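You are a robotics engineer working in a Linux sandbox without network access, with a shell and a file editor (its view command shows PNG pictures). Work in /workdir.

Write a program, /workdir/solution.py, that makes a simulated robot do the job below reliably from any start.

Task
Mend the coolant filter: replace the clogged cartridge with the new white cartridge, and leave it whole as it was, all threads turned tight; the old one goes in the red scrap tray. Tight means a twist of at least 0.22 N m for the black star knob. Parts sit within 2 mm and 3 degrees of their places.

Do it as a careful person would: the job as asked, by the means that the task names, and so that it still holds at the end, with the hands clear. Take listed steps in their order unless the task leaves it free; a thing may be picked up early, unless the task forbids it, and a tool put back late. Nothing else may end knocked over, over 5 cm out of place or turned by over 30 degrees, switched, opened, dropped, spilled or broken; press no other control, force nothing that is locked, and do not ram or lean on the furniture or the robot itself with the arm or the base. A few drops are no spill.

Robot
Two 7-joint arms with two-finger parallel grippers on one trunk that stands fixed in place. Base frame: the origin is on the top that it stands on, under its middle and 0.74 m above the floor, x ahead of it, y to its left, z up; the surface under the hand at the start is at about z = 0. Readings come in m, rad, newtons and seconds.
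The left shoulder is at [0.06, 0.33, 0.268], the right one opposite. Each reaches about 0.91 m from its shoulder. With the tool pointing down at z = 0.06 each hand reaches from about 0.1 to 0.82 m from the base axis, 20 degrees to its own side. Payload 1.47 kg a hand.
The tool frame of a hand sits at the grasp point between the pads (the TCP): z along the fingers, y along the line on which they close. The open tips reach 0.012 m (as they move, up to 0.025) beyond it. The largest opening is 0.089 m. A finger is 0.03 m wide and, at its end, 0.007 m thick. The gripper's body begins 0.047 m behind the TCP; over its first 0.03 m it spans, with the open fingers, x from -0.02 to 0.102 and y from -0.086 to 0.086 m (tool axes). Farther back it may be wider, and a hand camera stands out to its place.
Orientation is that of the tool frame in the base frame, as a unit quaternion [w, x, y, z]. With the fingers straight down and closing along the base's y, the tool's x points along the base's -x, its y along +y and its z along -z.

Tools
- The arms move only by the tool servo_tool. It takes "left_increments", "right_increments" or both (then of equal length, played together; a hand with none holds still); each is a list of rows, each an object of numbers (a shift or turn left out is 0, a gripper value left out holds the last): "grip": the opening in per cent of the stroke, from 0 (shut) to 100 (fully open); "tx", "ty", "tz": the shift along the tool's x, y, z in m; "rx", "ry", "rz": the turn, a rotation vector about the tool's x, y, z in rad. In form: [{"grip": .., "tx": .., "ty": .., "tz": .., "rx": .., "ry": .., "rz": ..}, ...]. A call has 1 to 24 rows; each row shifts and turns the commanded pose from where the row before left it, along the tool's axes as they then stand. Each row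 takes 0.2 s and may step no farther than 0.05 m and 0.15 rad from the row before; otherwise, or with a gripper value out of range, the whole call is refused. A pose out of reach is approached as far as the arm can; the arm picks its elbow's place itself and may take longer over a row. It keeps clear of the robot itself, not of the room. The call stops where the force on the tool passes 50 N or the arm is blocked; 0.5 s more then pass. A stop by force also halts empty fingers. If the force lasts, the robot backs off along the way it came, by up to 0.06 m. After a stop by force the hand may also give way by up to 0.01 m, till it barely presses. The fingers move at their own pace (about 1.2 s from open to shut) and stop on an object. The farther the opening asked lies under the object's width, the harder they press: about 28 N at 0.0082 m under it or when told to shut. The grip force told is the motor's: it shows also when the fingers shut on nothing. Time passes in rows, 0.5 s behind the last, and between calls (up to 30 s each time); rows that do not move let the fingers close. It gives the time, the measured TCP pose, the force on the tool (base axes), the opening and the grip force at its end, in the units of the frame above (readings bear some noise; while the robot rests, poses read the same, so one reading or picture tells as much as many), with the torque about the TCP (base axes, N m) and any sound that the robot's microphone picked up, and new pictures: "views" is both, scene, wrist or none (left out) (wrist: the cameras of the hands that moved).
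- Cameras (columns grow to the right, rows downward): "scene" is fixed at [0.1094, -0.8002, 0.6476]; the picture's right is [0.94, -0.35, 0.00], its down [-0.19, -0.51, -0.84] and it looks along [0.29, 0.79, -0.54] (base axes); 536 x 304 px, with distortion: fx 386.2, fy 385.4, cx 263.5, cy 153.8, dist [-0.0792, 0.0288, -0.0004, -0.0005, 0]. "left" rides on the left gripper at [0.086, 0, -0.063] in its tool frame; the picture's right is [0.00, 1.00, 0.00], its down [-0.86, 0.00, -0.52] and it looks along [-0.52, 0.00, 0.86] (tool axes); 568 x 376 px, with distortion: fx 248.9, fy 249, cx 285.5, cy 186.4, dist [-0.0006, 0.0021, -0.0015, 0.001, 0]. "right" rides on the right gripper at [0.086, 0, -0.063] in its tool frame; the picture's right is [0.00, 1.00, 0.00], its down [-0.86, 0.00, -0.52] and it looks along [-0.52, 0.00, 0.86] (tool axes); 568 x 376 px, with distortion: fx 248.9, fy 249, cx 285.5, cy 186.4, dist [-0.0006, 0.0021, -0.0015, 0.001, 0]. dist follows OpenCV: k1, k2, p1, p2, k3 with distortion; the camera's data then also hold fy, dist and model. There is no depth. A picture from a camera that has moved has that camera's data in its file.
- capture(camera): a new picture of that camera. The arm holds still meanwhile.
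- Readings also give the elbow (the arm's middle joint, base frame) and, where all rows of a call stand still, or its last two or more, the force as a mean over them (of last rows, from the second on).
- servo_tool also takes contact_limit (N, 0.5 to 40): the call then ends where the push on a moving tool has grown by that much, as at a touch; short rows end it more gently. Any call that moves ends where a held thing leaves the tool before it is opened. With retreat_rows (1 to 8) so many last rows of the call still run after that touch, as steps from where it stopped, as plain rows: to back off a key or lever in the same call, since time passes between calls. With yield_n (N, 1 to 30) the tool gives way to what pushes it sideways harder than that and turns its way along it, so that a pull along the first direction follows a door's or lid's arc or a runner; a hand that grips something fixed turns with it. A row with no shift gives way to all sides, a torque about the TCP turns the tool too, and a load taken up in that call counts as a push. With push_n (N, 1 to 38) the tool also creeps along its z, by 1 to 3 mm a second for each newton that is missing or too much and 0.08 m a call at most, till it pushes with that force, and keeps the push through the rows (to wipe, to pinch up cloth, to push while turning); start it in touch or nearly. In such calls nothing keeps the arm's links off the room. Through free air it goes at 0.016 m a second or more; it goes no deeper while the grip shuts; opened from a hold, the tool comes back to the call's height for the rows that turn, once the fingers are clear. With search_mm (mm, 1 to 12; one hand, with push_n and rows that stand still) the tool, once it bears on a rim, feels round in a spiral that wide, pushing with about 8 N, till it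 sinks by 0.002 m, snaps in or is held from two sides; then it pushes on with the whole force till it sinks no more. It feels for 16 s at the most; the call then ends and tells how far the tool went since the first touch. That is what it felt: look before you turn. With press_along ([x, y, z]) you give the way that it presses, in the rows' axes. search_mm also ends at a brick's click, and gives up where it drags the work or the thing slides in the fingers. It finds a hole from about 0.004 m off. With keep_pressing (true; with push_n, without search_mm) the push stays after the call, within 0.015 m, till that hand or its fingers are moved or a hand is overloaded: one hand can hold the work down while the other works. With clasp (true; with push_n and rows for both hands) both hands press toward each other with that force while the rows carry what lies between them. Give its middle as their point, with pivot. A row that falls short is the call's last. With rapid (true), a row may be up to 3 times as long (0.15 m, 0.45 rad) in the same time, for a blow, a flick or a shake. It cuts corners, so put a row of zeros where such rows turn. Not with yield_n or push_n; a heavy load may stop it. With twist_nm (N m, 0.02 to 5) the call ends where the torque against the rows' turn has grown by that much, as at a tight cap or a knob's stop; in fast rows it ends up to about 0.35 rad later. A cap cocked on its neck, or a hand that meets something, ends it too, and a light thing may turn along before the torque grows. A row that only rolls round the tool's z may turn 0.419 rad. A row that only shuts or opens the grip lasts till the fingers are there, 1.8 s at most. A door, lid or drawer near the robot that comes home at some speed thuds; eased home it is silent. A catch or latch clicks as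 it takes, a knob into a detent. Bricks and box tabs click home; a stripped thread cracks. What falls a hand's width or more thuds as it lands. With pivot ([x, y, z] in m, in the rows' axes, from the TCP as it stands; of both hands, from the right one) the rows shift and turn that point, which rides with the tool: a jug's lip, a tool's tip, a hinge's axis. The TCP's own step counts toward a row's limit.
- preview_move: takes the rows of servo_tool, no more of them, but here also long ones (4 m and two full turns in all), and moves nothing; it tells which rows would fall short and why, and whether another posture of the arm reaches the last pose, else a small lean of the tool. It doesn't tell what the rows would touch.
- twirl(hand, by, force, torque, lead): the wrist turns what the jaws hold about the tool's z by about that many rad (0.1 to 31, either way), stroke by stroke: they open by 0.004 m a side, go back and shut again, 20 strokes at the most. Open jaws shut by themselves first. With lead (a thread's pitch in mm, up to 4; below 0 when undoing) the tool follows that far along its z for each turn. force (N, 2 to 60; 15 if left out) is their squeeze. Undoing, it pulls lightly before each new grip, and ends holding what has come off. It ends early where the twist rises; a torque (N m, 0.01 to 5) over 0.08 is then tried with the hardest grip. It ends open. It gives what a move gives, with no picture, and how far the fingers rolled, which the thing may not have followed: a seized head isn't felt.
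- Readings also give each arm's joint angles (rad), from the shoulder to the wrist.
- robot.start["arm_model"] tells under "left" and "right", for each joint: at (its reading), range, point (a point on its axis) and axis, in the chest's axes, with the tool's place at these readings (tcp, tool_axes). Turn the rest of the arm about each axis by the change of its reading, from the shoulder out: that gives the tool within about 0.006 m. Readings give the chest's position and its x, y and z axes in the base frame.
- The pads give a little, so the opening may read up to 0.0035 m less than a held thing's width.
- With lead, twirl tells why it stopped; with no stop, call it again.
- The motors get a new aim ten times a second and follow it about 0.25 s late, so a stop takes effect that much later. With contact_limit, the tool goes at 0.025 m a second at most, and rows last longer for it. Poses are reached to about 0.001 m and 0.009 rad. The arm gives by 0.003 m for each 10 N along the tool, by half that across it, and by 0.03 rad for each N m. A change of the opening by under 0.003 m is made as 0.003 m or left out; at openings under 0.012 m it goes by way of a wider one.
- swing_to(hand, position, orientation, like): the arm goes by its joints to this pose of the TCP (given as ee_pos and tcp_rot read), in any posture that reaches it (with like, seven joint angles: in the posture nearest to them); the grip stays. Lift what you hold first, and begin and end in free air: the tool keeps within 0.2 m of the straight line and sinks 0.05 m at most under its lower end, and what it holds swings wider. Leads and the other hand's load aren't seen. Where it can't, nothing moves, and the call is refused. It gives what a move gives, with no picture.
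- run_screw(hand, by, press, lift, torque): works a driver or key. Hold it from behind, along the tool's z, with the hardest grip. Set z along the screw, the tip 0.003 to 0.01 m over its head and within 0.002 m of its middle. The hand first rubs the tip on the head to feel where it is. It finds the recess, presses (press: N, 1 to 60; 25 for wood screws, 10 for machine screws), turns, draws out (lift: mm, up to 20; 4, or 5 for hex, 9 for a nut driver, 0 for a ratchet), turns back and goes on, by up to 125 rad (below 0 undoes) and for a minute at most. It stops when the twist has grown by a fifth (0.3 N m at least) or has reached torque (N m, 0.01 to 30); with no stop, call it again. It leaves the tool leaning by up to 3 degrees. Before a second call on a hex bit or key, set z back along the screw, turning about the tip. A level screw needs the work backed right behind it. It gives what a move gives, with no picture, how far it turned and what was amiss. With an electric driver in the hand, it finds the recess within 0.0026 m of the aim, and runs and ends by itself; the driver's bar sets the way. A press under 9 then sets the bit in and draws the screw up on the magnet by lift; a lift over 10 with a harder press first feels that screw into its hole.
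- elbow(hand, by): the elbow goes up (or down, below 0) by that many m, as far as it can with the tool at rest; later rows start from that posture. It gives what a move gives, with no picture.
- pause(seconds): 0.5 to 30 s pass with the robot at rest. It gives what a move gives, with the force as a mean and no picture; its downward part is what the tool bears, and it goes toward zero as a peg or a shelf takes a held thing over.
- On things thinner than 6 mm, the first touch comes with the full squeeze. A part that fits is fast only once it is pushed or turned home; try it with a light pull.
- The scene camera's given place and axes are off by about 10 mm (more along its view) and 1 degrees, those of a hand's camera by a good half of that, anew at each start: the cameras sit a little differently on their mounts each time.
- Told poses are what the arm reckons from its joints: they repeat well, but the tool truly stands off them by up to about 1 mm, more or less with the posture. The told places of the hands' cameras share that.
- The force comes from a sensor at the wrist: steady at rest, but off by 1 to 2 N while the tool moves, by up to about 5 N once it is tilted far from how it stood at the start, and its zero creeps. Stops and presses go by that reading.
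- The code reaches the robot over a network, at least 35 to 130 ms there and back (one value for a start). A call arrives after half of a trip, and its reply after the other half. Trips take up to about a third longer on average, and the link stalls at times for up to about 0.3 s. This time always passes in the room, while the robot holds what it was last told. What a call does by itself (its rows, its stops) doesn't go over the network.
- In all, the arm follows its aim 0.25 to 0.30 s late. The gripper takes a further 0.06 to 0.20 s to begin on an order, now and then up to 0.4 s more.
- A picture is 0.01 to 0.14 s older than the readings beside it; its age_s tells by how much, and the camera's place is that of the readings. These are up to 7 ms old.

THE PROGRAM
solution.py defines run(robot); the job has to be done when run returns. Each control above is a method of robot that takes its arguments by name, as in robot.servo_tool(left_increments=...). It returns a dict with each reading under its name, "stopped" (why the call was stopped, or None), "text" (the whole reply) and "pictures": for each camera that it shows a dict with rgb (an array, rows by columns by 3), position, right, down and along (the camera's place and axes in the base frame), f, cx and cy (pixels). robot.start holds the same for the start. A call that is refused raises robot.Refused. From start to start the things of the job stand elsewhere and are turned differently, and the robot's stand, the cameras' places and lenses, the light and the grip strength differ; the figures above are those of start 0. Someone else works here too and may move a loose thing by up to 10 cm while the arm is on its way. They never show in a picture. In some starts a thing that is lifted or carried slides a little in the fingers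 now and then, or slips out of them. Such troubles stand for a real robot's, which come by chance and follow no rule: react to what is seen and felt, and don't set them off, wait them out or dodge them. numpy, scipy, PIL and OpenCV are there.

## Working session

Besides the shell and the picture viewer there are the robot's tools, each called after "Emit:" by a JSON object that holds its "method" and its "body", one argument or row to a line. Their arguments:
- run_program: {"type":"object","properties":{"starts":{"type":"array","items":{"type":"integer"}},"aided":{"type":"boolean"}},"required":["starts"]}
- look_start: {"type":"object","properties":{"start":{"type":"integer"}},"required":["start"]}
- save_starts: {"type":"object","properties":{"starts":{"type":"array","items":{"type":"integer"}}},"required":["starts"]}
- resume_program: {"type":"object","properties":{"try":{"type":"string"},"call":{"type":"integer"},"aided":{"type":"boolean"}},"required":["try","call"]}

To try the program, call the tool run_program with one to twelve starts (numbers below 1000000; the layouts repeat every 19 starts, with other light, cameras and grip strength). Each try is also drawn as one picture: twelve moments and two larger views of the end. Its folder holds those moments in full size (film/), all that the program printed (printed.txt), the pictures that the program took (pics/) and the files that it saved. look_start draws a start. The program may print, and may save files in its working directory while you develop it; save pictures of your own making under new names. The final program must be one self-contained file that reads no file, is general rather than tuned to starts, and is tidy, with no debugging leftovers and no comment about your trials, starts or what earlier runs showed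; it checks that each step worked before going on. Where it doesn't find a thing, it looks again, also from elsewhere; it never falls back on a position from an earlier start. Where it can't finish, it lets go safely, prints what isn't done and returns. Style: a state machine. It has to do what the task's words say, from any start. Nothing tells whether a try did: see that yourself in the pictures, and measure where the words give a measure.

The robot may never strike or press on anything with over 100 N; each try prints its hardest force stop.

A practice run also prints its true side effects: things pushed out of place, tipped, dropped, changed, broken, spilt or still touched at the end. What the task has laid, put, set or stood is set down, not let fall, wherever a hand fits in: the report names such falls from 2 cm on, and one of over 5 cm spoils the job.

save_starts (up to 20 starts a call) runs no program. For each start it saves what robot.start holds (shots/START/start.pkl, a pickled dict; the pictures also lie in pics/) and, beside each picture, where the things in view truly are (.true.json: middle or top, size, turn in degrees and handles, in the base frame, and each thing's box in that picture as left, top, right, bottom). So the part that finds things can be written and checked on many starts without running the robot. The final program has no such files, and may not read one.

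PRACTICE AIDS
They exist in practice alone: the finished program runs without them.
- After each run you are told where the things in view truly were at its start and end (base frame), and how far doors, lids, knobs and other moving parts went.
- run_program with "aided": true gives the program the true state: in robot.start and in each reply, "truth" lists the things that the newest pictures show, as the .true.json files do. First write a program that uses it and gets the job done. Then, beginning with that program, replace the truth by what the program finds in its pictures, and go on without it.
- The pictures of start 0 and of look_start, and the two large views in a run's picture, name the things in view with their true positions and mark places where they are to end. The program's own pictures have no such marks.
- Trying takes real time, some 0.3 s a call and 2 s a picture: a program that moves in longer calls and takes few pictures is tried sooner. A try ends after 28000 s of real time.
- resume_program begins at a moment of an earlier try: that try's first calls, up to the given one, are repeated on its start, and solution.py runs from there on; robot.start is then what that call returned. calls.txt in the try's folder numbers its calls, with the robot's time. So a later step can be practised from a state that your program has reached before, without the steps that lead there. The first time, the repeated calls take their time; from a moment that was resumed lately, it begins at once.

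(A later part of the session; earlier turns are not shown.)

```bash
cd /workdir/runs; for s in 66 67 58 59; do echo == $s; tail -8 027_start$s/full.txt | cut -c1-220; ls -la --time-style=full-iso 027_start$s | head -12; done; ls -la --time-style=full-iso 027_start*/full.txt; nproc; free -g
```

```text
== 66
 prepare     star knob         t     9 cpu  0.0 [ 0.27  -0.1    0.38   0.     0.004] w 0.0887 j [0.9, -0.5, -0.0, 2.1, -0.0, 1.6, -2.3]
 survey      star knob         t    64 cpu  7.1 [ 0.271  0.12   0.38  -4.009  0.001] w 0.0887 j [0.7, 0.1, 0.5, 1.5, -0.0, 1.5, 2.0]
 calibrate   star knob         t   100 cpu  2.3 [ 0.212 -0.103  0.189 -0.164  0.001] w 0.0887 j [1.3, -0.7, -0.3, 2.7, -0.2, 1.1, -1.8]
    ranked 1.95 [ 0.297 -0.039  0.032] tilt 0.0 err [-0.3, -0.5, -0.0] true tilt 0
total 1420
drwxr-xr-x   4 agent agent    4096 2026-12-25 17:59:05.272624953 +0000 .
drwxr-xr-x 117 agent agent    4096 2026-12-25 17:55:24.592616887 +0000 ..
-rw-r--r--   1 agent agent    1057 1970-01-01 00:00:00.000000000 +0000 calls.txt
drwxr-xr-x   2 agent agent    4096 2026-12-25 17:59:05.244624952 +0000 film
-rw-r--r--   1 agent agent 1345175 1970-01-01 00:00:00.000000000 +0000 film.png
-rw-r--r--   1 agent agent     488 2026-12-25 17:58:53.588624526 +0000 full.txt
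drwxr-xr-x   2 agent agent    4096 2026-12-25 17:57:04.610564032 +0000 pics
-rw-r--r--   1 agent agent       0 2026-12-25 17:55:24.940616900 +0000 printed.txt
-rw-r--r--   1 agent agent   78716 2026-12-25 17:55:24.604129773 +0000 solution.py
== 67
 prepare     star knob         t     9 cpu  0.0 [ 0.27  -0.1    0.38   0.002 -0.004] w 0.0888 j [0.9, -0.5, -0.0, 2.1, -0.0, 1.6, -2.3]
 survey      star knob         t    65 cpu  7.1 [ 0.271  0.12   0.38  -4.007 -0.   ] w 0.0888 j [0.6, 0.1, 0.6, 1.5, -0.1, 1.6, 2.0]
 calibrate   star knob         t   104 cpu  2.2 [ 0.163 -0.144  0.189 -0.077  0.001] w 0.0888 j [1.1, -1.0, -0.0, 2.9, -0.0, 1.2, -2.0]
    ranked 1.89 [ 0.118 -0.022  0.032] tilt 0.0 err [-0.1, -1.3, 0.0] true tilt 0
total 1520
drwxr-xr-x   4 agent agent    4096 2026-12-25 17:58:33.240623782 +0000 .
drwxr-xr-x 117 agent agent    4096 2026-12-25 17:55:24.592616887 +0000 ..
-rw-r--r--   1 agent agent    1081 1970-01-01 00:00:00.000000000 +0000 calls.txt
drwxr-xr-x   2 agent agent    4096 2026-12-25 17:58:32.656623761 +0000 film
-rw-r--r--   1 agent agent 1446951 1970-01-01 00:00:00.000000000 +0000 film.png
-rw-r--r--   1 agent agent     487 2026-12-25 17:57:10.792620769 +0000 full.txt
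drwxr-xr-x   2 agent agent    4096 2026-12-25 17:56:08.493726637 +0000 pics
-rw-r--r--   1 agent agent       0 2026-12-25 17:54:39.634300063 +0000 printed.txt
-rw-r--r--   1 agent agent   78716 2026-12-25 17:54:39.268284645 +0000 solution.py
== 58
 recover     retainer          t   387 cpu  0.0 [ 0.335 -0.432  0.25  -1.48  -0.   ] w 0.0 j [0.0, -0.7, -0.3, 2.5, -0.2, 1.3, -1.8]
 locate      retainer          t   387 cpu  0.0 [ 0.335 -0.432  0.25  -1.48  -0.   ] w 0.0 j [0.0, -0.7, -0.3, 2.5, -0.2, 1.3, -1.8]
    ranked 0.34 [ 0.548 -0.483  0.015] tilt 121.3 err [338.3, -482.7, -97.5] true tilt 0 UNSEEN
    on_rod #28 NONE true [0.21, 0.0, 0.112] tilt 0 
    ranked 0.52 [ 0.207 -0.045  0.015] tilt 121.2 err [-3.1, -45.4, -97.4] true tilt 0 UNSEEN
    ranked 0.52 [ 0.207 -0.045  0.015] tilt 121.2 err [-3.1, -45.4, -97.4] true tilt 0 UNSEEN
    ranked 0.54 [ 0.207 -0.045  0.015] tilt 121.2 err [-3.1, -45.4, -97.4] true tilt 0 UNSEEN
    ranked 0.54 [ 0.207 -0.045  0.015] tilt 121.2 err [-3.1, -45.4, -97.4] true tilt 0 UNSEEN
total 116
drwxr-xr-x   4 agent agent  4096 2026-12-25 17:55:00.696616014 +0000 .
drwxr-xr-x 117 agent agent  4096 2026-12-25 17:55:24.592616887 +0000 ..
drwxr-xr-x   2 agent agent 12288 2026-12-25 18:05:28.936638976 +0000 .link
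-rw-r--r--   1 agent agent  4924 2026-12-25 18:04:59.432637897 +0000 full.txt
drwxr-xr-x   2 agent agent  4096 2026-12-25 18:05:28.932638975 +0000 pics
-rw-r--r--   1 agent agent    40 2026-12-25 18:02:10.248631714 +0000 printed.txt
-rw-r--r--   1 agent agent 78716 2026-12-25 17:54:59.528791737 +0000 solution.py
== 59
    spot #36 [0.256 0.266 0.036] tilt 0.0 err [-1.7, 0.6, 0.0] true tilt 0 share 0.85
 locate      clogged cartridge t   571 cpu  2.4 [ 0.256  0.266  0.12  -0.314  0.   ] w 0.067 j [1.2, 0.6, 0.1, 1.5, -0.0, 1.1, -1.5]
      hover [ 0.256  0.266  0.07  -0.314  0.   ] room 23
 grasp       clogged cartridge t   586 cpu  0.3 [ 0.256  0.265  0.07  -0.314 -0.001] w 0.0422 j [1.2, 0.7, 0.1, 1.5, -0.1, 0.9, -1.5]
 lift        clogged cartridge t   587 cpu  0.0 [ 0.256  0.265  0.095 -0.315 -0.   ] w 0.0422 j [1.2, 0.7, 0.1, 1.5, -0.1, 1.0, -1.5]
      travel load [29, 29, 37] z [9, 9, 9, 9, 11, 11, 11]
      hover [ 0.245  0.245  0.07  -0.    -0.   ] room 31
    tray #38 [0.245 0.245 0.   ] [0.245, 0.246, 0.018]
total 116
drwxr-xr-x   4 agent agent  4096 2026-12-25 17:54:59.608615974 +0000 .
drwxr-xr-x 117 agent agent  4096 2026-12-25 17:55:24.592616887 +0000 ..
drwxr-xr-x   2 agent agent 12288 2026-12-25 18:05:33.544639144 +0000 .link
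-rw-r--r--   1 agent agent  8120 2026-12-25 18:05:25.132638837 +0000 full.txt
drwxr-xr-x   2 agent agent  4096 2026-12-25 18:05:33.524639143 +0000 pics
-rw-r--r--   1 agent agent    98 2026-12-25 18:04:02.644635822 +0000 printed.txt
-rw-r--r--   1 agent agent 78716 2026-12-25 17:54:58.454877151 +0000 solution.py
-rw-r--r-- 1 agent agent 22951 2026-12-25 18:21:49.216674804 +0000 027_start57/full.txt
-rw-r--r-- 1 agent agent  4924 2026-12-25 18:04:59.432637897 +0000 027_start58/full.txt
-rw-r--r-- 1 agent agent  8120 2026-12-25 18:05:25.132638837 +0000 027_start59/full.txt
-rw-r--r-- 1 agent agent 18611 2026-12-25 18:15:37.549143786 +0000 027_start60/full.txt
-rw-r--r-- 1 agent agent 14427 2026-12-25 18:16:29.264663110 +0000 027_start61/full.txt
-rw-r--r-- 1 agent agent 13504 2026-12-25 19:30:16.852824935 +0000 027_start62/full.txt
-rw-r--r-- 1 agent agent 14654 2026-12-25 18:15:51.852661743 +0000 027_start63/full.txt
-rw-r--r-- 1 agent agent 21531 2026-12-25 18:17:29.890163520 +0000 027_start64/full.txt
-rw-r--r-- 1 agent agent 19619 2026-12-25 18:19:43.094086960 +0000 027_start65/full.txt
-rw-r--r-- 1 agent agent   488 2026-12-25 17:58:53.588624526 +0000 027_start66/full.txt
-rw-r--r-- 1 agent agent   487 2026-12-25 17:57:10.792620769 +0000 027_start67/full.txt
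-rw-r--r-- 1 agent agent 45385 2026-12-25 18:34:06.064701735 +0000 027_start68/full.txt
2
               total        used        free      shared  buff/cache   available
Mem:               3           0           3           0           0           3
Swap:              0           0           0
```

```bash
cd /workdir/runs; cat /tmp/ev.sh; cat 027_start62/full.txt | cut -c1-200 | tail -90
```

```text
#!/bin/sh
grep -vE "no reach|gap |twirl|travel load|^ (recover|reset_posture|lift|unscrew|calibrate|survey|prepare)" $1/full.txt | sed -E 's/ cpu +[0-9.]+//; s/ w [0-9.]+ j/ j/; s/  +/ /g' | cut -c1-${2:-170}
      hover [ 0.168  0.033  0.036 -2.165  0.26 ] room -11
    spot #48 [0.172 0.04  0.022] tilt 89.8 err [-81.1, 200.8, -48.7] true tilt 109 share 0.45
 locate      star knob         t   792 cpu  1.2 [ 0.168  0.033  0.086 -2.165  0.26 ] w 0.0596 j [0.8, -0.2, 0.5, 2.8, -0.0, 0.3, 0.4]
      hover [ 0.166  0.032  0.063 -2.175  0.   ] room 3
    DRAW star knob [0.172 0.04  0.022] hand [-11.1, 34.2]
 draw_clear  star knob         t   807 cpu  0.1 [ 0.152  0.074  0.11  -2.174 -0.003] w 0.0192 j [0.9, 0.0, 0.5, 2.4, -0.0, 0.7, 0.4]
      hover [ 0.155  0.066  0.036 -2.175  0.26 ] room -1
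    spot #49 NONE true [0.253, -0.161, 0.071] tilt 109 
 locate      star knob         t   811 cpu  1.0 [ 0.155  0.066  0.086 -2.175  0.26 ] w 0.06 j [0.9, -0.1, 0.5, 2.7, -0.2, 0.3, 0.6]
star knob: it is not where it was expected
 recover     star knob         t   820 cpu  0.0 [ 0.155  0.066  0.25  -2.175  0.259] w 0.06 j [1.0, -0.4, 0.4, 2.4, 0.1, 0.9, 0.3]
 locate      star knob         t   820 cpu  0.0 [ 0.155  0.066  0.25  -2.175  0.259] w 0.06 j [1.0, -0.4, 0.4, 2.4, 0.1, 0.9, 0.3]
    ranked 0.94 [0.169 0.241 0.018] tilt 90.0 err [-84.2, 402.4, -52.7] true tilt 109
    on_rod #53 NONE true [0.253, -0.161, 0.071] tilt 109 
    ranked 0.96 [0.086 0.134 0.014] tilt 50.9 err [-167.1, 295.3, -56.7] true tilt 109
    ranked 0.96 [0.086 0.134 0.014] tilt 50.9 err [-167.1, 295.3, -56.7] true tilt 109
    ranked 0.96 [0.086 0.134 0.014] tilt 50.9 err [-167.1, 295.3, -56.7] true tilt 109
    ranked 0.96 [0.086 0.134 0.014] tilt 50.9 err [-167.1, 295.3, -56.7] true tilt 109
    ranked 0.96 [0.086 0.134 0.014] tilt 50.9 err [-167.1, 295.3, -56.7] true tilt 109
 search      star knob         t  1120 cpu 679.3 [ 0.25  -0.62   0.26  -6.334  0.35 ] w 0.0888 j [-1.4, -0.3, 0.5, 2.2, -0.1, 1.4, 2.3]
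      no reach [ 0.08  0.14  0.03 -0.52 -0.26] (row 21: the arm would meet the other arm; short by 0.041 m and 0.192 rad; no clear posture reaches the last pose from here; it does with the tool turned
      no reach [ 0.08  0.14  0.03 -0.52 -0.5 ] w 21: the arm would meet the other arm; short by 0.051 m and 0.244 rad; no clear posture reaches the last pose from here; it does with the tool turned by
      no reach [ 0.08  0.14  0.03 -0.52  0.  ] right hand would fall short: row 22, 23, 24 (row 22: the arm would meet the other arm; short by 0.049 m and 0.0 rad; another posture of the arm reaches t
      no reach [ 0.08  0.14  0.03 -3.67  0.5 ] : the arm would meet the robot's body; short by 0.016 m and 0.122 rad; no clear posture reaches the last pose from here; it does with the tool turned by 
      no reach [ 0.07  0.14  0.03 -3.67  0.8 ] right hand would fall short: row 21, 22, 23, 24 (row 21: the arm would meet the robot's body; short by 0.0 m and 0.332 rad; another posture of the arm re
      no reach [ 0.08  0.14  0.03 -3.67  0.26] (row 23: the arm would meet the other arm; short by 0.03 m and 0.0 rad; no clear posture reaches the last pose from here; it does with the tool turned by
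      hover [ 0.085  0.135  0.032 -0.524  0.26 ] room -9
    spot #69 NONE true [0.253, -0.161, 0.071] tilt 109 
 locate      star knob         t  1171 cpu  1.1 [ 0.085  0.135  0.082 -0.525  0.261] w 0.06 j [0.9, 0.2, 0.6, 2.3, 0.3, 0.5, -1.4]
star knob: it is not where it was expected
 recover     star knob         t  1180 cpu  0.0 [ 0.085  0.135  0.25  -0.525  0.262] w 0.06 j [0.8, -0.1, 0.5, 2.1, 0.4, 1.1, -1.4]
 locate      star knob         t  1180 cpu  0.0 [ 0.085  0.135  0.25  -0.525  0.262] w 0.06 j [0.8, -0.1, 0.5, 2.1, 0.4, 1.1, -1.4]
      no reach [0.09 0.13 0.24 0.27 0.35]  (row 11: the arm would meet the other arm; short by 0.008 m and 0.0 rad; no clear posture reaches the last pose from here; it does with the tool turned by [-
      no reach [ 0.09  0.13  0.24 -3.93  0.35] ow 7: the arm would meet the other arm; short by 0.005 m and 0.07 rad; no clear posture reaches the last pose from here; it does with the tool turned by 
    ranked 0.54 [-0.019 -0.096  0.014] tilt 50.0 err [-272.0, 65.5, -56.6] true tilt 109
    on_rod #71 NONE true [0.253, -0.161, 0.071] tilt 109 
    ranked 0.85 [0.092 0.132 0.018] tilt 89.9 err [-161.0, 292.9, -52.7] true tilt 109
    ranked 1.06 [ 0.29  -0.138  0.018] tilt 89.6 err [37.3, 23.0, -52.7] true tilt 109
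    ranked 1.17 [ 0.292 -0.136  0.018] tilt 89.7 err [39.3, 24.6, -52.7] true tilt 109
    ranked 1.17 [ 0.292 -0.136  0.018] tilt 89.7 err [39.3, 24.6, -52.7] true tilt 109
    ranked 1.17 [ 0.292 -0.136  0.018] tilt 89.7 err [39.3, 24.6, -52.7] true tilt 109
 search      star knob         t  1436 cpu 411.7 [ 0.25  -0.62   0.261 -6.433  0.352] w 0.0888 j [-1.6, -0.3, 0.7, 2.2, -0.1, 1.4, 2.3]
      hover [ 0.286 -0.143  0.032 -2.341  0.26 ] room -19
    spot #87 NONE true [0.253, -0.161, 0.071] tilt 109 
 locate      star knob         t  1480 cpu  1.1 [ 0.286 -0.143  0.139 -2.342  0.26 ] w 0.06 j [0.4, -0.7, 0.4, 3.0, 0.5, 0.7, -0.4]
star knob: it is not where it was expected
 recover     star knob         t  1486 cpu  0.0 [ 0.286 -0.143  0.25  -2.342  0.26 ] w 0.06 j [0.3, -0.9, 0.3, 2.7, 0.3, 1.1, -0.4]
 locate      star knob         t  1486 cpu  0.0 [ 0.286 -0.143  0.25  -2.342  0.26 ] w 0.06 j [0.3, -0.9, 0.3, 2.7, 0.3, 1.1, -0.4]
    ranked 0.82 [0.217 0.1   0.018] tilt 51.0 err [-36.2, 260.9, -52.7] true tilt 109
    on_rod #91 NONE true [0.253, -0.161, 0.071] tilt 109 
    ranked 1.13 [0.249 0.144 0.022] tilt 90.2 err [-3.7, 304.9, -48.6] true tilt 109
    ranked 1.14 [0.249 0.144 0.022] tilt 90.2 err [-3.7, 304.9, -48.6] true tilt 109
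    ranked 1.05 [0.249 0.144 0.022] tilt 90.2 err [-3.7, 304.9, -48.6] true tilt 109
    ranked 1.05 [0.249 0.144 0.022] tilt 90.2 err [-3.7, 304.9, -48.6] true tilt 109
    ranked 1.05 [0.249 0.144 0.022] tilt 90.2 err [-3.7, 304.9, -48.6] true tilt 109
 search      star knob         t  1782 cpu 674.2 [ 0.25  -0.62   0.261 -6.233  0.351] w 0.0888 j [-1.6, -0.4, 0.7, 2.2, -0.1, 1.4, 2.2]
      hover [ 0.237  0.144  0.035  0.005 -0.5  ] room -9
    spot #107 NONE true [0.253, -0.161, 0.071] tilt 109 
 locate      star knob         t  1835 cpu  0.9 [ 0.237  0.144  0.085  0.005 -0.5  ] w 0.06 j [0.7, 0.4, 0.7, 2.1, -1.0, 0.9, -1.0]
star knob: it is not where it was expected
 recover     star knob         t  1844 cpu  0.0 [ 0.237  0.144  0.25   0.005 -0.5  ] w 0.06 j [0.6, 0.1, 0.8, 2.0, -0.6, 1.1, -1.4]
 locate      star knob         t  1844 cpu  0.0 [ 0.237  0.144  0.25   0.005 -0.5  ] w 0.06 j [0.6, 0.1, 0.8, 2.0, -0.6, 1.1, -1.4]
    ranked 0.89 [0.166 0.071 0.022] tilt 89.4 err [-86.7, 232.2, -48.7] true tilt 109
    on_rod #111 NONE true [0.253, -0.161, 0.071] tilt 109 
    ranked 0.89 [0.166 0.071 0.022] tilt 89.4 err [-86.7, 232.2, -48.7] true tilt 109
    ranked 0.92 [ 0.257 -0.173  0.018] tilt 89.6 err [4.3, -12.1, -52.7] true tilt 109
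    ranked 0.97 [0.215 0.086 0.022] tilt 89.1 err [-37.8, 247.3, -48.6] true tilt 109
    ranked 0.97 [0.215 0.086 0.022] tilt 89.1 err [-37.8, 247.3, -48.6] true tilt 109
    ranked 0.97 [0.215 0.086 0.022] tilt 89.1 err [-37.8, 247.3, -48.6] true tilt 109
 search      star knob         t  2142 cpu 639.2 [ 0.25  -0.62   0.261 -6.33   0.35 ] w 0.0888 j [-1.7, -0.3, 0.8, 2.2, -0.0, 1.4, 2.2]
      hover [ 0.206  0.093  0.037 -0.627 -0.5  ] room -5
    spot #127 NONE true [0.253, -0.161, 0.071] tilt 109 
 locate      star knob         t  2194 cpu  1.1 [ 0.206  0.093  0.162 -0.629 -0.501] w 0.06 j [0.7, 0.2, 0.8, 2.0, -0.6, 1.3, -0.7]
star knob: it is not where it was expected
 recover     star knob         t  2200 cpu  0.0 [ 0.206  0.093  0.25  -0.629 -0.501] w 0.06 j [0.7, 0.1, 0.8, 1.9, -0.5, 1.5, -0.9]
 locate      star knob         t  2200 cpu  0.0 [ 0.206  0.093  0.25  -0.629 -0.501] w 0.06 j [0.7, 0.1, 0.8, 1.9, -0.5, 1.5, -0.9]
    ranked 0.97 [0.165 0.252 0.011] tilt 180.0 err [-87.9, 412.9, -59.5] true tilt 109
    on_rod #131 NONE true [0.253, -0.161, 0.071] tilt 109 
    ranked 0.99 [0.165 0.252 0.011] tilt 180.0 err [-87.9, 412.9, -59.5] true tilt 109
    ranked 1.03 [ 0.287 -0.137  0.018] tilt 90.3 err [33.8, 23.8, -52.7] true tilt 109
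    ranked 1.07 [ 0.283 -0.137  0.014] tilt 50.7 err [30.1, 24.3, -56.7] true tilt 109
    ranked 1.07 [ 0.283 -0.137  0.014] tilt 50.7 err [30.1, 24.3, -56.7] true tilt 109
    ranked 1.07 [ 0.283 -0.137  0.014] tilt 50.7 err [30.1, 24.3, -56.7] true tilt 109
 search      star knob         t  2501 cpu 608.8 [ 0.25  -0.62   0.26  -6.437  0.349] w 0.0888 j [-1.5, -0.3, 0.6, 2.2, -0.1, 1.4, 2.4]
      hover [ 0.284 -0.148  0.031 -1.501  0.5  ] room -25
    spot #147 NONE true [0.253, -0.161, 0.071] tilt 109 
 locate      star knob         t  2546 cpu  1.0 [ 0.284 -0.148  0.169 -1.499  0.501] w 0.06 j [0.7, -0.8, -0.4, 2.9, 0.3, 0.8, -1.4]
star knob: it is not where it was expected
Not done: star knob off the filter, housing off the filter, retainer off the filter, clogged cartridge into the tray, new cartridge onto the filter, retainer onto the filter, housing onto the filter, 
 give_up     star knob         t  2552 cpu  0.0 [ 0.283 -0.147  0.25  -1.496  0.501] w 0.0888 j [0.7, -0.9, -0.3, 2.8, 0.3, 1.1, -1.3]
```

```bash
cd /workdir/runs; /tmp/ev.sh 027_start68 190 | sed -n 1,140p
```

```text
 ranked 1.92 [-0.002 -0.111 0.032] tilt 0.0 err [0.3, -0.6, 0.0] true tilt 0
 rod [ 0.2098 -0.1003 0. ] [-0.2, -0.3] mount [ 0.005 -0.0001 -0.0062 -0.0084 -0.0086 -0.0036] tray [0.19 0.13 0. ] [0.19, 0.131, 0.018] new bench [-0.002 -0.111 0.032] tilt 0.0 err [0.3, -0
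 take_stock star knob t 100 [ 0.214 -0.102 0.189 -0.167 -0. ] j [1.3, -0.7, -0.3, 2.7, -0.2, 1.1, -1.8]
 hover [ 0.21 -0.1 0.162 0. 0. ] room 93
 on_rod #20 [ 0.21 -0.1 0.142] tilt 0.0 err [-0.2, -0.3, -0.7] true tilt 0 over seat -0.1
 locate star knob t 121 [ 0.21 -0.1 0.212 0.001 -0.001] j [1.3, -0.7, -0.3, 2.7, -0.2, 1.2, -1.9]
 hover [ 0.21 -0.1 0.162 -0.012 0. ] room 92
 grasp star knob t 127 [ 0.21 -0.1 0.162 -0.014 -0. ] j [1.3, -0.7, -0.3, 2.8, -0.2, 1.0, -1.9]
 hover [ 0.34 -0.3 0.032 -0.942 0. ] room 59
 spot #21 [ 0.34 -0.3 0.011] tilt 0.0 err [-0.5, -0.7, -0.6] true tilt 0 share 0.81
 set_down star knob t 328 [ 0.34 -0.3 0.083 -0.941 -0.002] j [1.1, -0.8, -1.1, 2.8, -0.9, 0.9, -1.4]
 hover [ 0.21 -0.1 0.12 0. 0. ] room 53
 on_rod #22 [ 0.21 -0.1 0.087] tilt 0.0 err [-0.1, -0.3, -0.4] true tilt 0 over seat 0.4
 locate housing t 337 [ 0.21 -0.1 0.17 0. 0. ] j [1.0, -0.6, -0.0, 2.8, -0.0, 1.0, -2.1]
 hover [ 0.21 -0.1 0.12 0. 0. ] room 54
 grasp housing t 343 [ 0.21 -0.1 0.12 0. 0.001] j [1.0, -0.5, -0.0, 2.9, -0.0, 0.8, -2.1]
 DROP housing set_down [ 0.48 -0.32 0.152 -1.257 0. ]
 DROP failed: still held
 hover [ 0.48 -0.32 0.078 -1.257 0. ] room 21
 set_down housing t 356 [ 0.48 -0.32 0.103 -1.255 0.004] j [0.5, 0.0, -0.4, 2.4, 0.0, 0.7, -1.9]
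housing: it did not come to rest where it should
 hover [ 0.32 -0.44 0.078 -1.571 0. ] room 94
 set_down housing t 369 [ 0.32 -0.441 0.103 -1.572 0. ] j [0.1, -0.5, -0.5, 2.9, -0.4, 0.8, -1.7]
housing: it did not come to rest where it should
 hover [ 0.46 -0.46 0.078 -1.571 0. ] room 61
 set_down housing t 380 [ 0.46 -0.46 0.103 -1.574 0. ] j [0.2, 0.0, -0.6, 2.4, 0.0, 0.7, -1.9]
housing: it did not come to rest where it should
 hover [ 0.22 -0.56 0.078 -2.199 0. ] room 71
 set_down housing t 393 [ 0.22 -0.561 0.103 -2.196 -0.004] j [-0.3, -0.6, -0.7, 2.8, -0.5, 0.8, -1.5]
housing: it did not come to rest where it should
 hover [ 0.6 -0.4 0.078 -1.257 0. ] room 69
 set_down housing t 408 [ 0.6 -0.399 0.103 -1.26 0.004] j [0.2, 0.4, -0.4, 1.9, 0.2, 0.9, -2.2]
housing: it did not come to rest where it should
 hover [ 0.36 -0.58 0.078 -1.885 0. ] room 61
 set_down housing t 422 [ 0.361 -0.582 0.102 -1.88 -0.006] j [-0.1, -0.1, -0.6, 2.5, -0.1, 0.7, -1.9]
housing: it did not come to rest where it should
 hover [ 0.6 -0.26 0.078 -1.257 0. ] room 28
 set_down housing t 436 [ 0.601 -0.26 0.102 -1.261 -0.002] j [0.3, 0.4, -0.2, 1.9, 0.1, 0.8, -1.8]
housing: it did not come to rest where it should
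 hover [ 0.18 -0.68 0.078 -2.513 0. ] room 51
 set_down housing t 453 [ 0.181 -0.681 0.103 -2.515 -0.001] j [-0.4, -0.2, -0.8, 2.6, -0.2, 0.7, -1.7]
housing: it did not come to rest where it should
 hover [ 0.4 -0.38 0.078 -1.257 0. ] room 22
 set_down housing t 467 [ 0.4 -0.379 0.102 -1.257 -0.004] j [0.2, -0.2, -0.3, 2.7, -0.1, 0.7, -1.9]
housing: it did not come to rest where it should
 hover [ 0.36 -0.7 0.078 -1.885 0. ] room 30
 set_down housing t 480 [ 0.36 -0.7 0.102 -1.883 0.004] j [-0.2, 0.3, -0.7, 2.2, 0.2, 0.8, -2.3]
housing: it did not come to rest where it should
 hover [ 0.3 -0. 0.078 -0.314 0. ] room 28
 set_down housing t 500 [ 0.3 -0.001 0.103 -0.315 0.002] j [0.7, -0.0, 0.2, 2.4, 0.0, 0.7, -1.9]
housing: it did not come to rest where it should
 set_down housing t 510 [ 0.31 -0.19 0.217 -1.367 0.001] j [0.4, -0.6, 0.1, 2.6, 0.1, 1.1, -1.3]
housing: it slipped out of the fingers
 locate housing t 514 [ 0.31 -0.19 0.25 -1.366 -0.001] j [0.4, -0.7, 0.1, 2.6, 0.1, 1.3, -1.3]
 ranked 0.22 [0.584 0.011 0.028] tilt 90.2 err [440.3, 681.4, -0.1] true tilt 90
 on_rod #26 NONE true [0.144, -0.67, 0.028] tilt 90 
 ranked 0.44 [ 0.581 -0.141 0.028] tilt 90.0 err [437.2, 529.2, -0.2] true tilt 90
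 ranked 1.24 [ 0.143 -0.67 0.028] tilt 89.4 err [-1.2, 0.1, -0.4] true tilt 90
 search housing t 596 [ 0.33 -0.4 0.38 -5.495 0.351] j [-0.5, -0.5, 0.3, 2.1, -0.1, 1.8, 2.1]
 hover [ 0.132 -0.667 0.038 -6.546 -0.5 ] room 11
 spot #33 [ 0.144 -0.669 0.028] tilt 89.9 err [-0.4, 0.8, -0.2] true tilt 90 share 0.96
 locate housing t 607 [ 0.132 -0.667 0.088 -6.546 -0.501] j [-1.0, -0.2, -0.5, 2.8, 0.8, 0.6, 1.2]
 hover [ 0.133 -0.666 0.038 -6.535 -0.5 ] room 10
 grasp housing t 616 [ 0.133 -0.666 0.038 -6.536 -0.499] j [-1.0, 0.0, -0.6, 2.7, 1.1, 0.5, 0.8]
 hover [ 0.305 -0.227 0.055 -0.942 1.097] room 17
 spot #35 [ 0.298 -0.218 0.044] tilt 0.0 err [-0.1, -0.4, -0.8] true tilt 0 share 0.83
 set_down housing t 647 [ 0.304 -0.227 0.121 -0.94 1.097] j [1.5, -1.3, -1.7, 2.5, -0.4, 1.3, -1.8]
 hover [ 0.21 -0.1 0.137 0. 0. ] room 67
 on_rod #36 [ 0.21 -0.1 0.112] tilt 0.0 err [-0.3, -0.3, -0.0] true tilt 0 over seat 0.3
 locate retainer t 659 [ 0.21 -0.1 0.187 -0.001 0.001] j [1.1, -0.7, -0.1, 2.7, -0.1, 1.1, -2.1]
 hover [ 0.21 -0.1 0.138 0. 0. ] room 68
 grasp retainer t 666 [ 0.21 -0.1 0.138 0.001 -0. ] j [1.1, -0.6, -0.1, 2.8, -0.1, 0.9, -2.1]
 DROP retainer set_down [ 0.289 -0.149 0.136 -0.365 -0.001]
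 set_down retainer t 676 [ 0.316 -0.177 0.178 -0.516 0. ] j [0.8, -0.6, -0.3, 2.7, -0.2, 1.0, -1.9]
retainer: it slipped out of the fingers
 locate retainer t 679 [ 0.316 -0.177 0.25 -0.516 0. ] j [0.8, -0.6, -0.3, 2.5, -0.2, 1.2, -1.9]
 ranked 1.72 [ 0.31 -0.172 0.014] tilt 124.2 err [-0.6, -0.8, 0.0] true tilt 122
 search retainer t 700 [ 0.316 -0.177 0.24 -4.804 0.352] j [0.5, -0.4, 0.2, 2.4, -0.2, 1.4, 2.4]
 hover [ 0.308 -0.173 0.03 -5.629 0. ] room -15
 spot #40 [ 0.31 -0.172 0.014] tilt 124.4 err [-0.6, -0.5, 0.1] true tilt 122 share 0.69
 locate retainer t 710 [ 0.308 -0.173 0.124 -5.629 0. ] j [0.4, -0.5, 0.2, 2.8, 0.1, 0.8, 3.0]
 hover [ 0.306 -0.178 0.057 -1.922 0. ] room -2
 DRAW retainer [ 0.31 -0.172 0.014] hand [-11.1, 34.2]
 draw_clear retainer t 733 [ 0.293 -0.135 0.146 -1.926 -0.001] j [0.9, -0.5, -0.3, 2.7, -0.2, 0.9, -0.4]
 hover [ 0.294 -0.141 0.03 -2.446 0.26 ] room -17
 spot #41 [ 0.31 -0.172 0.014] tilt 122.4 err [-0.9, -1.0, 0.3] true tilt 122 share 0.85
 hover [ 0.308 -0.174 0.03 -5.594 0. ] room -14
 spot #42 [ 0.31 -0.171 0.014] tilt 123.4 err [-0.8, -0.3, 0.4] true tilt 122 share 0.62
 locate retainer t 753 [ 0.308 -0.174 0.124 -5.595 -0. ] j [0.2, -0.5, 0.4, 2.8, 0.3, 0.8, 2.8]
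 hover [ 0.309 -0.171 0.057 -1.897 0. ] room -2
 DRAW retainer [ 0.31 -0.171 0.014] hand [29.1, -21.2]
 draw_clear retainer t 782 [ 0.347 -0.198 0.108 -1.895 0.002] j [0.9, -0.4, -0.5, 2.7, -0.3, 0.7, -0.6]
 travel TIGHT [-1, 15, 32] z [13, 16, 18, 21, 21, 21, 21, 21, 21, 21, 21, 21, 21, 18, 16]
 hover [ 0.333 -0.198 0.031 -2.421 0.5 ] room -23
 spot #43 [ 0.33 -0.181 0.014] tilt 122.1 err [-0.5, -0.1, 0.3] true tilt 122 share 0.95
 hover [ 0.331 -0.184 0.03 -1.486 0. ] room -20
 spot #44 [ 0.331 -0.182 0.014] tilt 121.7 err [-0.4, -0.6, 0.1] true tilt 122 share 0.88
 locate retainer t 801 [ 0.331 -0.184 0.207 -1.485 -0. ] j [1.0, -0.6, -0.4, 2.6, -0.3, 1.1, -0.9]
 hover [ 0.331 -0.184 0.03 -1.478 0. ] room -21
 grasp retainer t 808 [ 0.331 -0.184 0.109 -1.475 -0. ] j [1.0, -0.4, -0.5, 2.8, -0.3, 0.7, -1.0]
retainer: the fingers met something on the way down
 locate retainer t 815 [ 0.331 -0.184 0.25 -1.475 -0. ] j [0.9, -0.6, -0.4, 2.5, -0.2, 1.2, -1.0]
 ranked 1.65 [ 0.331 -0.181 0.014] tilt 122.7 err [-0.4, -0.1, 0.3] true tilt 122
 search retainer t 841 [ 0.331 -0.182 0.26 -4.84 0.35 ] j [0.3, -0.4, 0.3, 2.3, -0.2, 1.4, 2.3]
 hover [ 0.331 -0.184 0.03 -4.631 0. ] room -20
 spot #48 [ 0.331 -0.181 0.014] tilt 122.9 err [-0.3, -0.2, 0.3] true tilt 122 share 0.99
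 locate retainer t 850 [ 0.331 -0.184 0.207 -4.631 -0. ] j [0.4, -0.5, 0.1, 2.6, 0.0, 1.1, 1.9]
 hover [ 0.331 -0.183 0.057 -5.145 0. ] room -10
 DRAW retainer [ 0.331 -0.181 0.014] hand [29.1, -21.2]
 draw_clear retainer t 874 [ 0.367 -0.209 0.109 -5.144 -0.002] j [0.2, -0.3, 0.2, 2.7, 0.1, 0.7, 2.3]
 travel TIGHT [2, 19, 20] z [13, 16, 18, 21, 23, 23, 23, 23, 23, 23, 23, 23, 23, 23, 23, 23, 23, 23, 23, 23, 23, 23, 23, 23, 23, 23, 23, 23, 23, 23, 23, 23, 23, 23, 23, 23, 23, 23, 23, 23, 2
 hover [ 0.361 -0.215 0.03 -1.479 0.8 ] room -15
 spot #49 [ 0.352 -0.223 0.011] tilt 0.0 err [-0.4, -0.4, -0.3] true tilt 0 share 0.98
 hover [ 0.352 -0.223 0.036 -0.537 0. ] room -10
 spot #50 [ 0.351 -0.224 0.011] tilt 0.0 err [-0.7, -0.6, -0.3] true tilt 0 share 0.97
 locate retainer t 904 [ 0.352 -0.223 0.21 -0.537 0.001] j [0.5, -0.5, -0.1, 2.6, -0.1, 1.1, -2.2]
 hover [ 0.352 -0.224 0.05 -1.061 0.8 ] room 3
 DRAW retainer [ 0.351 -0.224 0.011] hand [29.1, -21.2]
 draw_clear retainer t 928 [ 0.39 -0.251 0.099 -1.058 0.799] j [0.3, 0.2, -0.5, 2.3, 0.7, 1.3, -2.7]
 hover [ 0.381 -0.245 0.039 -0.537 0.26 ] room 5
 spot #51 [ 0.376 -0.238 0.011] tilt 0.0 err [-0.3, -0.1, -0.3] true tilt 0 share 0.99
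 hover [ 0.376 -0.239 0.039 -0.851 0.26 ] room 4
 spot #52 [ 0.376 -0.238 0.011] tilt 0.0 err [-0.4, -0.0, -0.3] true tilt 0 share 0.99
 locate retainer t 940 [ 0.377 -0.239 0.269 -0.851 0.261] j [0.4, -0.4, -0.2, 2.3, 0.1, 1.4, -2.1]
 hover [ 0.376 -0.239 0.039 -0.851 0.26 ] room 4
 grasp retainer t 955 [ 0.377 -0.239 0.039 -0.853 0.259] j [0.4, 0.0, -0.3, 2.6, 0.4, 0.7, -2.4]
 hover [ 0.279 -0.642 0.04 -2.199 0.256] room 18
 spot #54 [ 0.281 -0.64 0.011] tilt 0.0 err [-0.4, 0.7, -0.3] true tilt 0 share 0.97
 set_down retainer t 972 [ 0.279 -0.642 0.09 -2.2 0.257] j [-0.1, 0.0, -0.9, 2.4, 0.4, 0.8, -2.3]
 hover [ 0.21 -0.1 0.108 0. 0. ] room 39
 on_rod #55 [ 0.21 -0.1 0.074] tilt 0.0 err [-0.3, -0.4, 0.0] true tilt 0 over seat 0.0
 locate clogged cartridge t 988 [ 0.21 -0.1 0.158 0. -0. ] j [0.9, -0.6, 0.1, 2.8, 0.1, 1.0, -2.2]
 hover [ 0.21 -0.1 0.108 0. 0. ] room 39
 grasp clogged cartridge t 994 [ 0.21 -0.1 0.108 0. -0.001] j [0.9, -0.5, 0.1, 2.9, 0.1, 0.8, -2.2]
 hover [ 0.19 0.13 0.069 0. -0. ] room 35
 tray #56 [0.19 0.13 0. ] [0.19, 0.131, 0.018]
 spot #57 [0.19 0.13 0.036] tilt 0.0 err [-0.2, -0.4, 0.0] true tilt 0 share 0.87
 tray #58 [0.19 0.13 0. ] [0.19, 0.131, 0.018]
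 discard clogged cartridge t 1013 [ 0.189 0.13 0.219 0. -0.002] j [0.9, 0.0, 0.4, 2.0, -0.0, 1.1, -1.8]
 hover [-0.002 -0.111 0.066 0.628 0. ] room 6
```

```bash
cd /workdir/runs; head -40 027_start62/full.txt | cut -c1-200
```

```text
 prepare     star knob         t     9 cpu  0.0 [ 0.27  -0.1    0.38   0.    -0.004] w 0.0888 j [0.9, -0.5, -0.0, 2.1, -0.0, 1.6, -2.3]
 survey      star knob         t    64 cpu  6.9 [ 0.27   0.12   0.38  -4.007  0.001] w 0.0888 j [0.7, 0.1, 0.5, 1.5, -0.0, 1.6, 2.0]
 calibrate   star knob         t   101 cpu  2.3 [ 0.216 -0.146  0.189 -0.273  0.   ] w 0.0888 j [1.1, -0.8, -0.2, 2.8, -0.2, 1.2, -1.8]
    ranked 1.68 [ 0.283 -0.163  0.032] tilt 0.0 err [0.9, -2.2, 0.0] true tilt 0
    rod [ 0.2107 -0.1501  0.    ] [0.7, -0.1] mount [-0.0003  0.0041 -0.0059 -0.0029 -0.0037  0.0019] tray [0.175 0.12  0.   ] [0.173, 0.123, 0.018] new bench [ 0.283 -0.163  0.032] tilt 0.0 err [0.9,
 take_stock  star knob         t   101 cpu 15.9 [ 0.216 -0.146  0.189 -0.273  0.   ] w 0.0888 j [1.1, -0.8, -0.2, 2.8, -0.2, 1.2, -1.8]
      hover [ 0.211 -0.15   0.162  0.     0.   ] room 84
    on_rod #20 [ 0.211 -0.15   0.143] tilt 0.0 err [0.7, 0.2, -0.3] true tilt 0 over seat 0.2
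 locate      star knob         t   122 cpu  0.4 [ 0.211 -0.15   0.212 -0.001  0.   ] w 0.06 j [1.2, -0.9, -0.3, 2.8, -0.2, 1.3, -2.1]
      hover [ 0.211 -0.15   0.162  0.006  0.   ] room 84
 grasp       star knob         t   128 cpu  0.0 [ 0.211 -0.15   0.162  0.006 -0.001] w 0.0348 j [1.2, -0.9, -0.3, 2.9, -0.3, 1.1, -2.1]
      twirl [ 0.2105 -0.1498  0.165 ] -14.155 None
      twirl [ 0.2106 -0.1499  0.1677] -12.566 None
      twirl [ 0.2101 -0.1498  0.1757] -12.566 it has come off its thread and is still held
 unscrew     star knob         t   323 cpu  0.1 [ 0.21  -0.15   0.176  1.596 -0.   ] w 0.0348 j [2.0, -1.4, -0.9, 2.8, -0.9, 1.6, -3.0]
 lift        star knob         t   325 cpu  0.0 [ 0.21  -0.15   0.189  1.596 -0.   ] w 0.0348 j [2.0, -1.3, -0.8, 2.8, -0.8, 1.6, -3.1]
      travel load [15, 15, 75] z [19, 19, 19, 19, 19, 18, 17, 17, 14, 11, 11, 10, 8, 6, 6, 6, 6, 6, 6, 6, 6, 6, 6, 6, 6, 6, 6, 6]
  DROP star knob set_down [ 0.265 -0.162  0.182  1.121 -0.   ]
 set_down    star knob         t   331 cpu  0.5 [ 0.292 -0.174  0.17   0.889  0.002] w 0.0 j [1.8, -1.3, -1.0, 2.7, -0.9, 1.5, -2.6]
star knob: it slipped out of the fingers
 recover     star knob         t   335 cpu  0.0 [ 0.292 -0.174  0.25   0.889  0.002] w 0.0 j [1.9, -1.2, -0.8, 2.5, -0.8, 1.7, -2.6]
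 locate      star knob         t   335 cpu  0.0 [ 0.292 -0.174  0.25   0.889  0.002] w 0.0 j [1.9, -1.2, -0.8, 2.5, -0.8, 1.7, -2.6]
    ranked 0.83 [0.184 0.028 0.014] tilt 50.8 err [-68.7, 189.0, -56.6] true tilt 109
    on_rod #24 NONE true [0.253, -0.161, 0.071] tilt 109 
    ranked 1.27 [0.097 0.097 0.022] tilt 90.3 err [-155.5, 257.8, -48.7] true tilt 109
 search      star knob         t   409 cpu 69.5 [ 0.27  -0.1    0.38  -4.511  0.351] w 0.0888 j [0.6, -0.4, 0.4, 1.9, -0.1, 1.8, 2.2]
      hover [ 0.093  0.089  0.036 -2.071  0.26 ] room -12
    spot #28 NONE true [0.253, -0.161, 0.071] tilt 109 
 locate      star knob         t   448 cpu  1.3 [ 0.093  0.089  0.235 -2.071  0.259] w 0.0596 j [1.2, -0.3, 0.3, 2.4, -0.0, 0.8, 0.5]
star knob: it is not where it was expected
 recover     star knob         t   451 cpu  0.0 [ 0.093  0.089  0.25  -2.071  0.259] w 0.0596 j [1.2, -0.4, 0.3, 2.4, -0.0, 0.9, 0.4]
 locate      star knob         t   451 cpu  0.0 [ 0.093  0.089  0.25  -2.071  0.259] w 0.0596 j [1.2, -0.4, 0.3, 2.4, -0.0, 0.9, 0.4]
    ranked 0.97 [0.172 0.207 0.022] tilt 90.1 err [-81.2, 368.3, -48.7] true tilt 109
    on_rod #32 NONE true [0.253, -0.161, 0.071] tilt 109 
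    ranked 0.98 [0.172 0.207 0.022] tilt 90.1 err [-81.2, 368.3, -48.7] true tilt 109
    ranked 0.98 [ 0.301 -0.142  0.018] tilt 89.9 err [47.5, 19.1, -52.7] true tilt 109
    ranked 1.06 [0.173 0.04  0.022] tilt 90.2 err [-80.2, 201.4, -48.7] true tilt 109
    ranked 1.06 [0.173 0.04  0.022] tilt 90.2 err [-80.2, 201.4, -48.7] true tilt 109
    ranked 1.06 [0.173 0.04  0.022] tilt 90.2 err [-80.2, 201.4, -48.7] true tilt 109
 search      star knob         t   746 cpu 645.6 [ 0.25  -0.62   0.261 -6.429  0.348] w 0.0888 j [-1.6, -0.3, 0.7, 2.2, -0.1, 1.4, 2.3]
```

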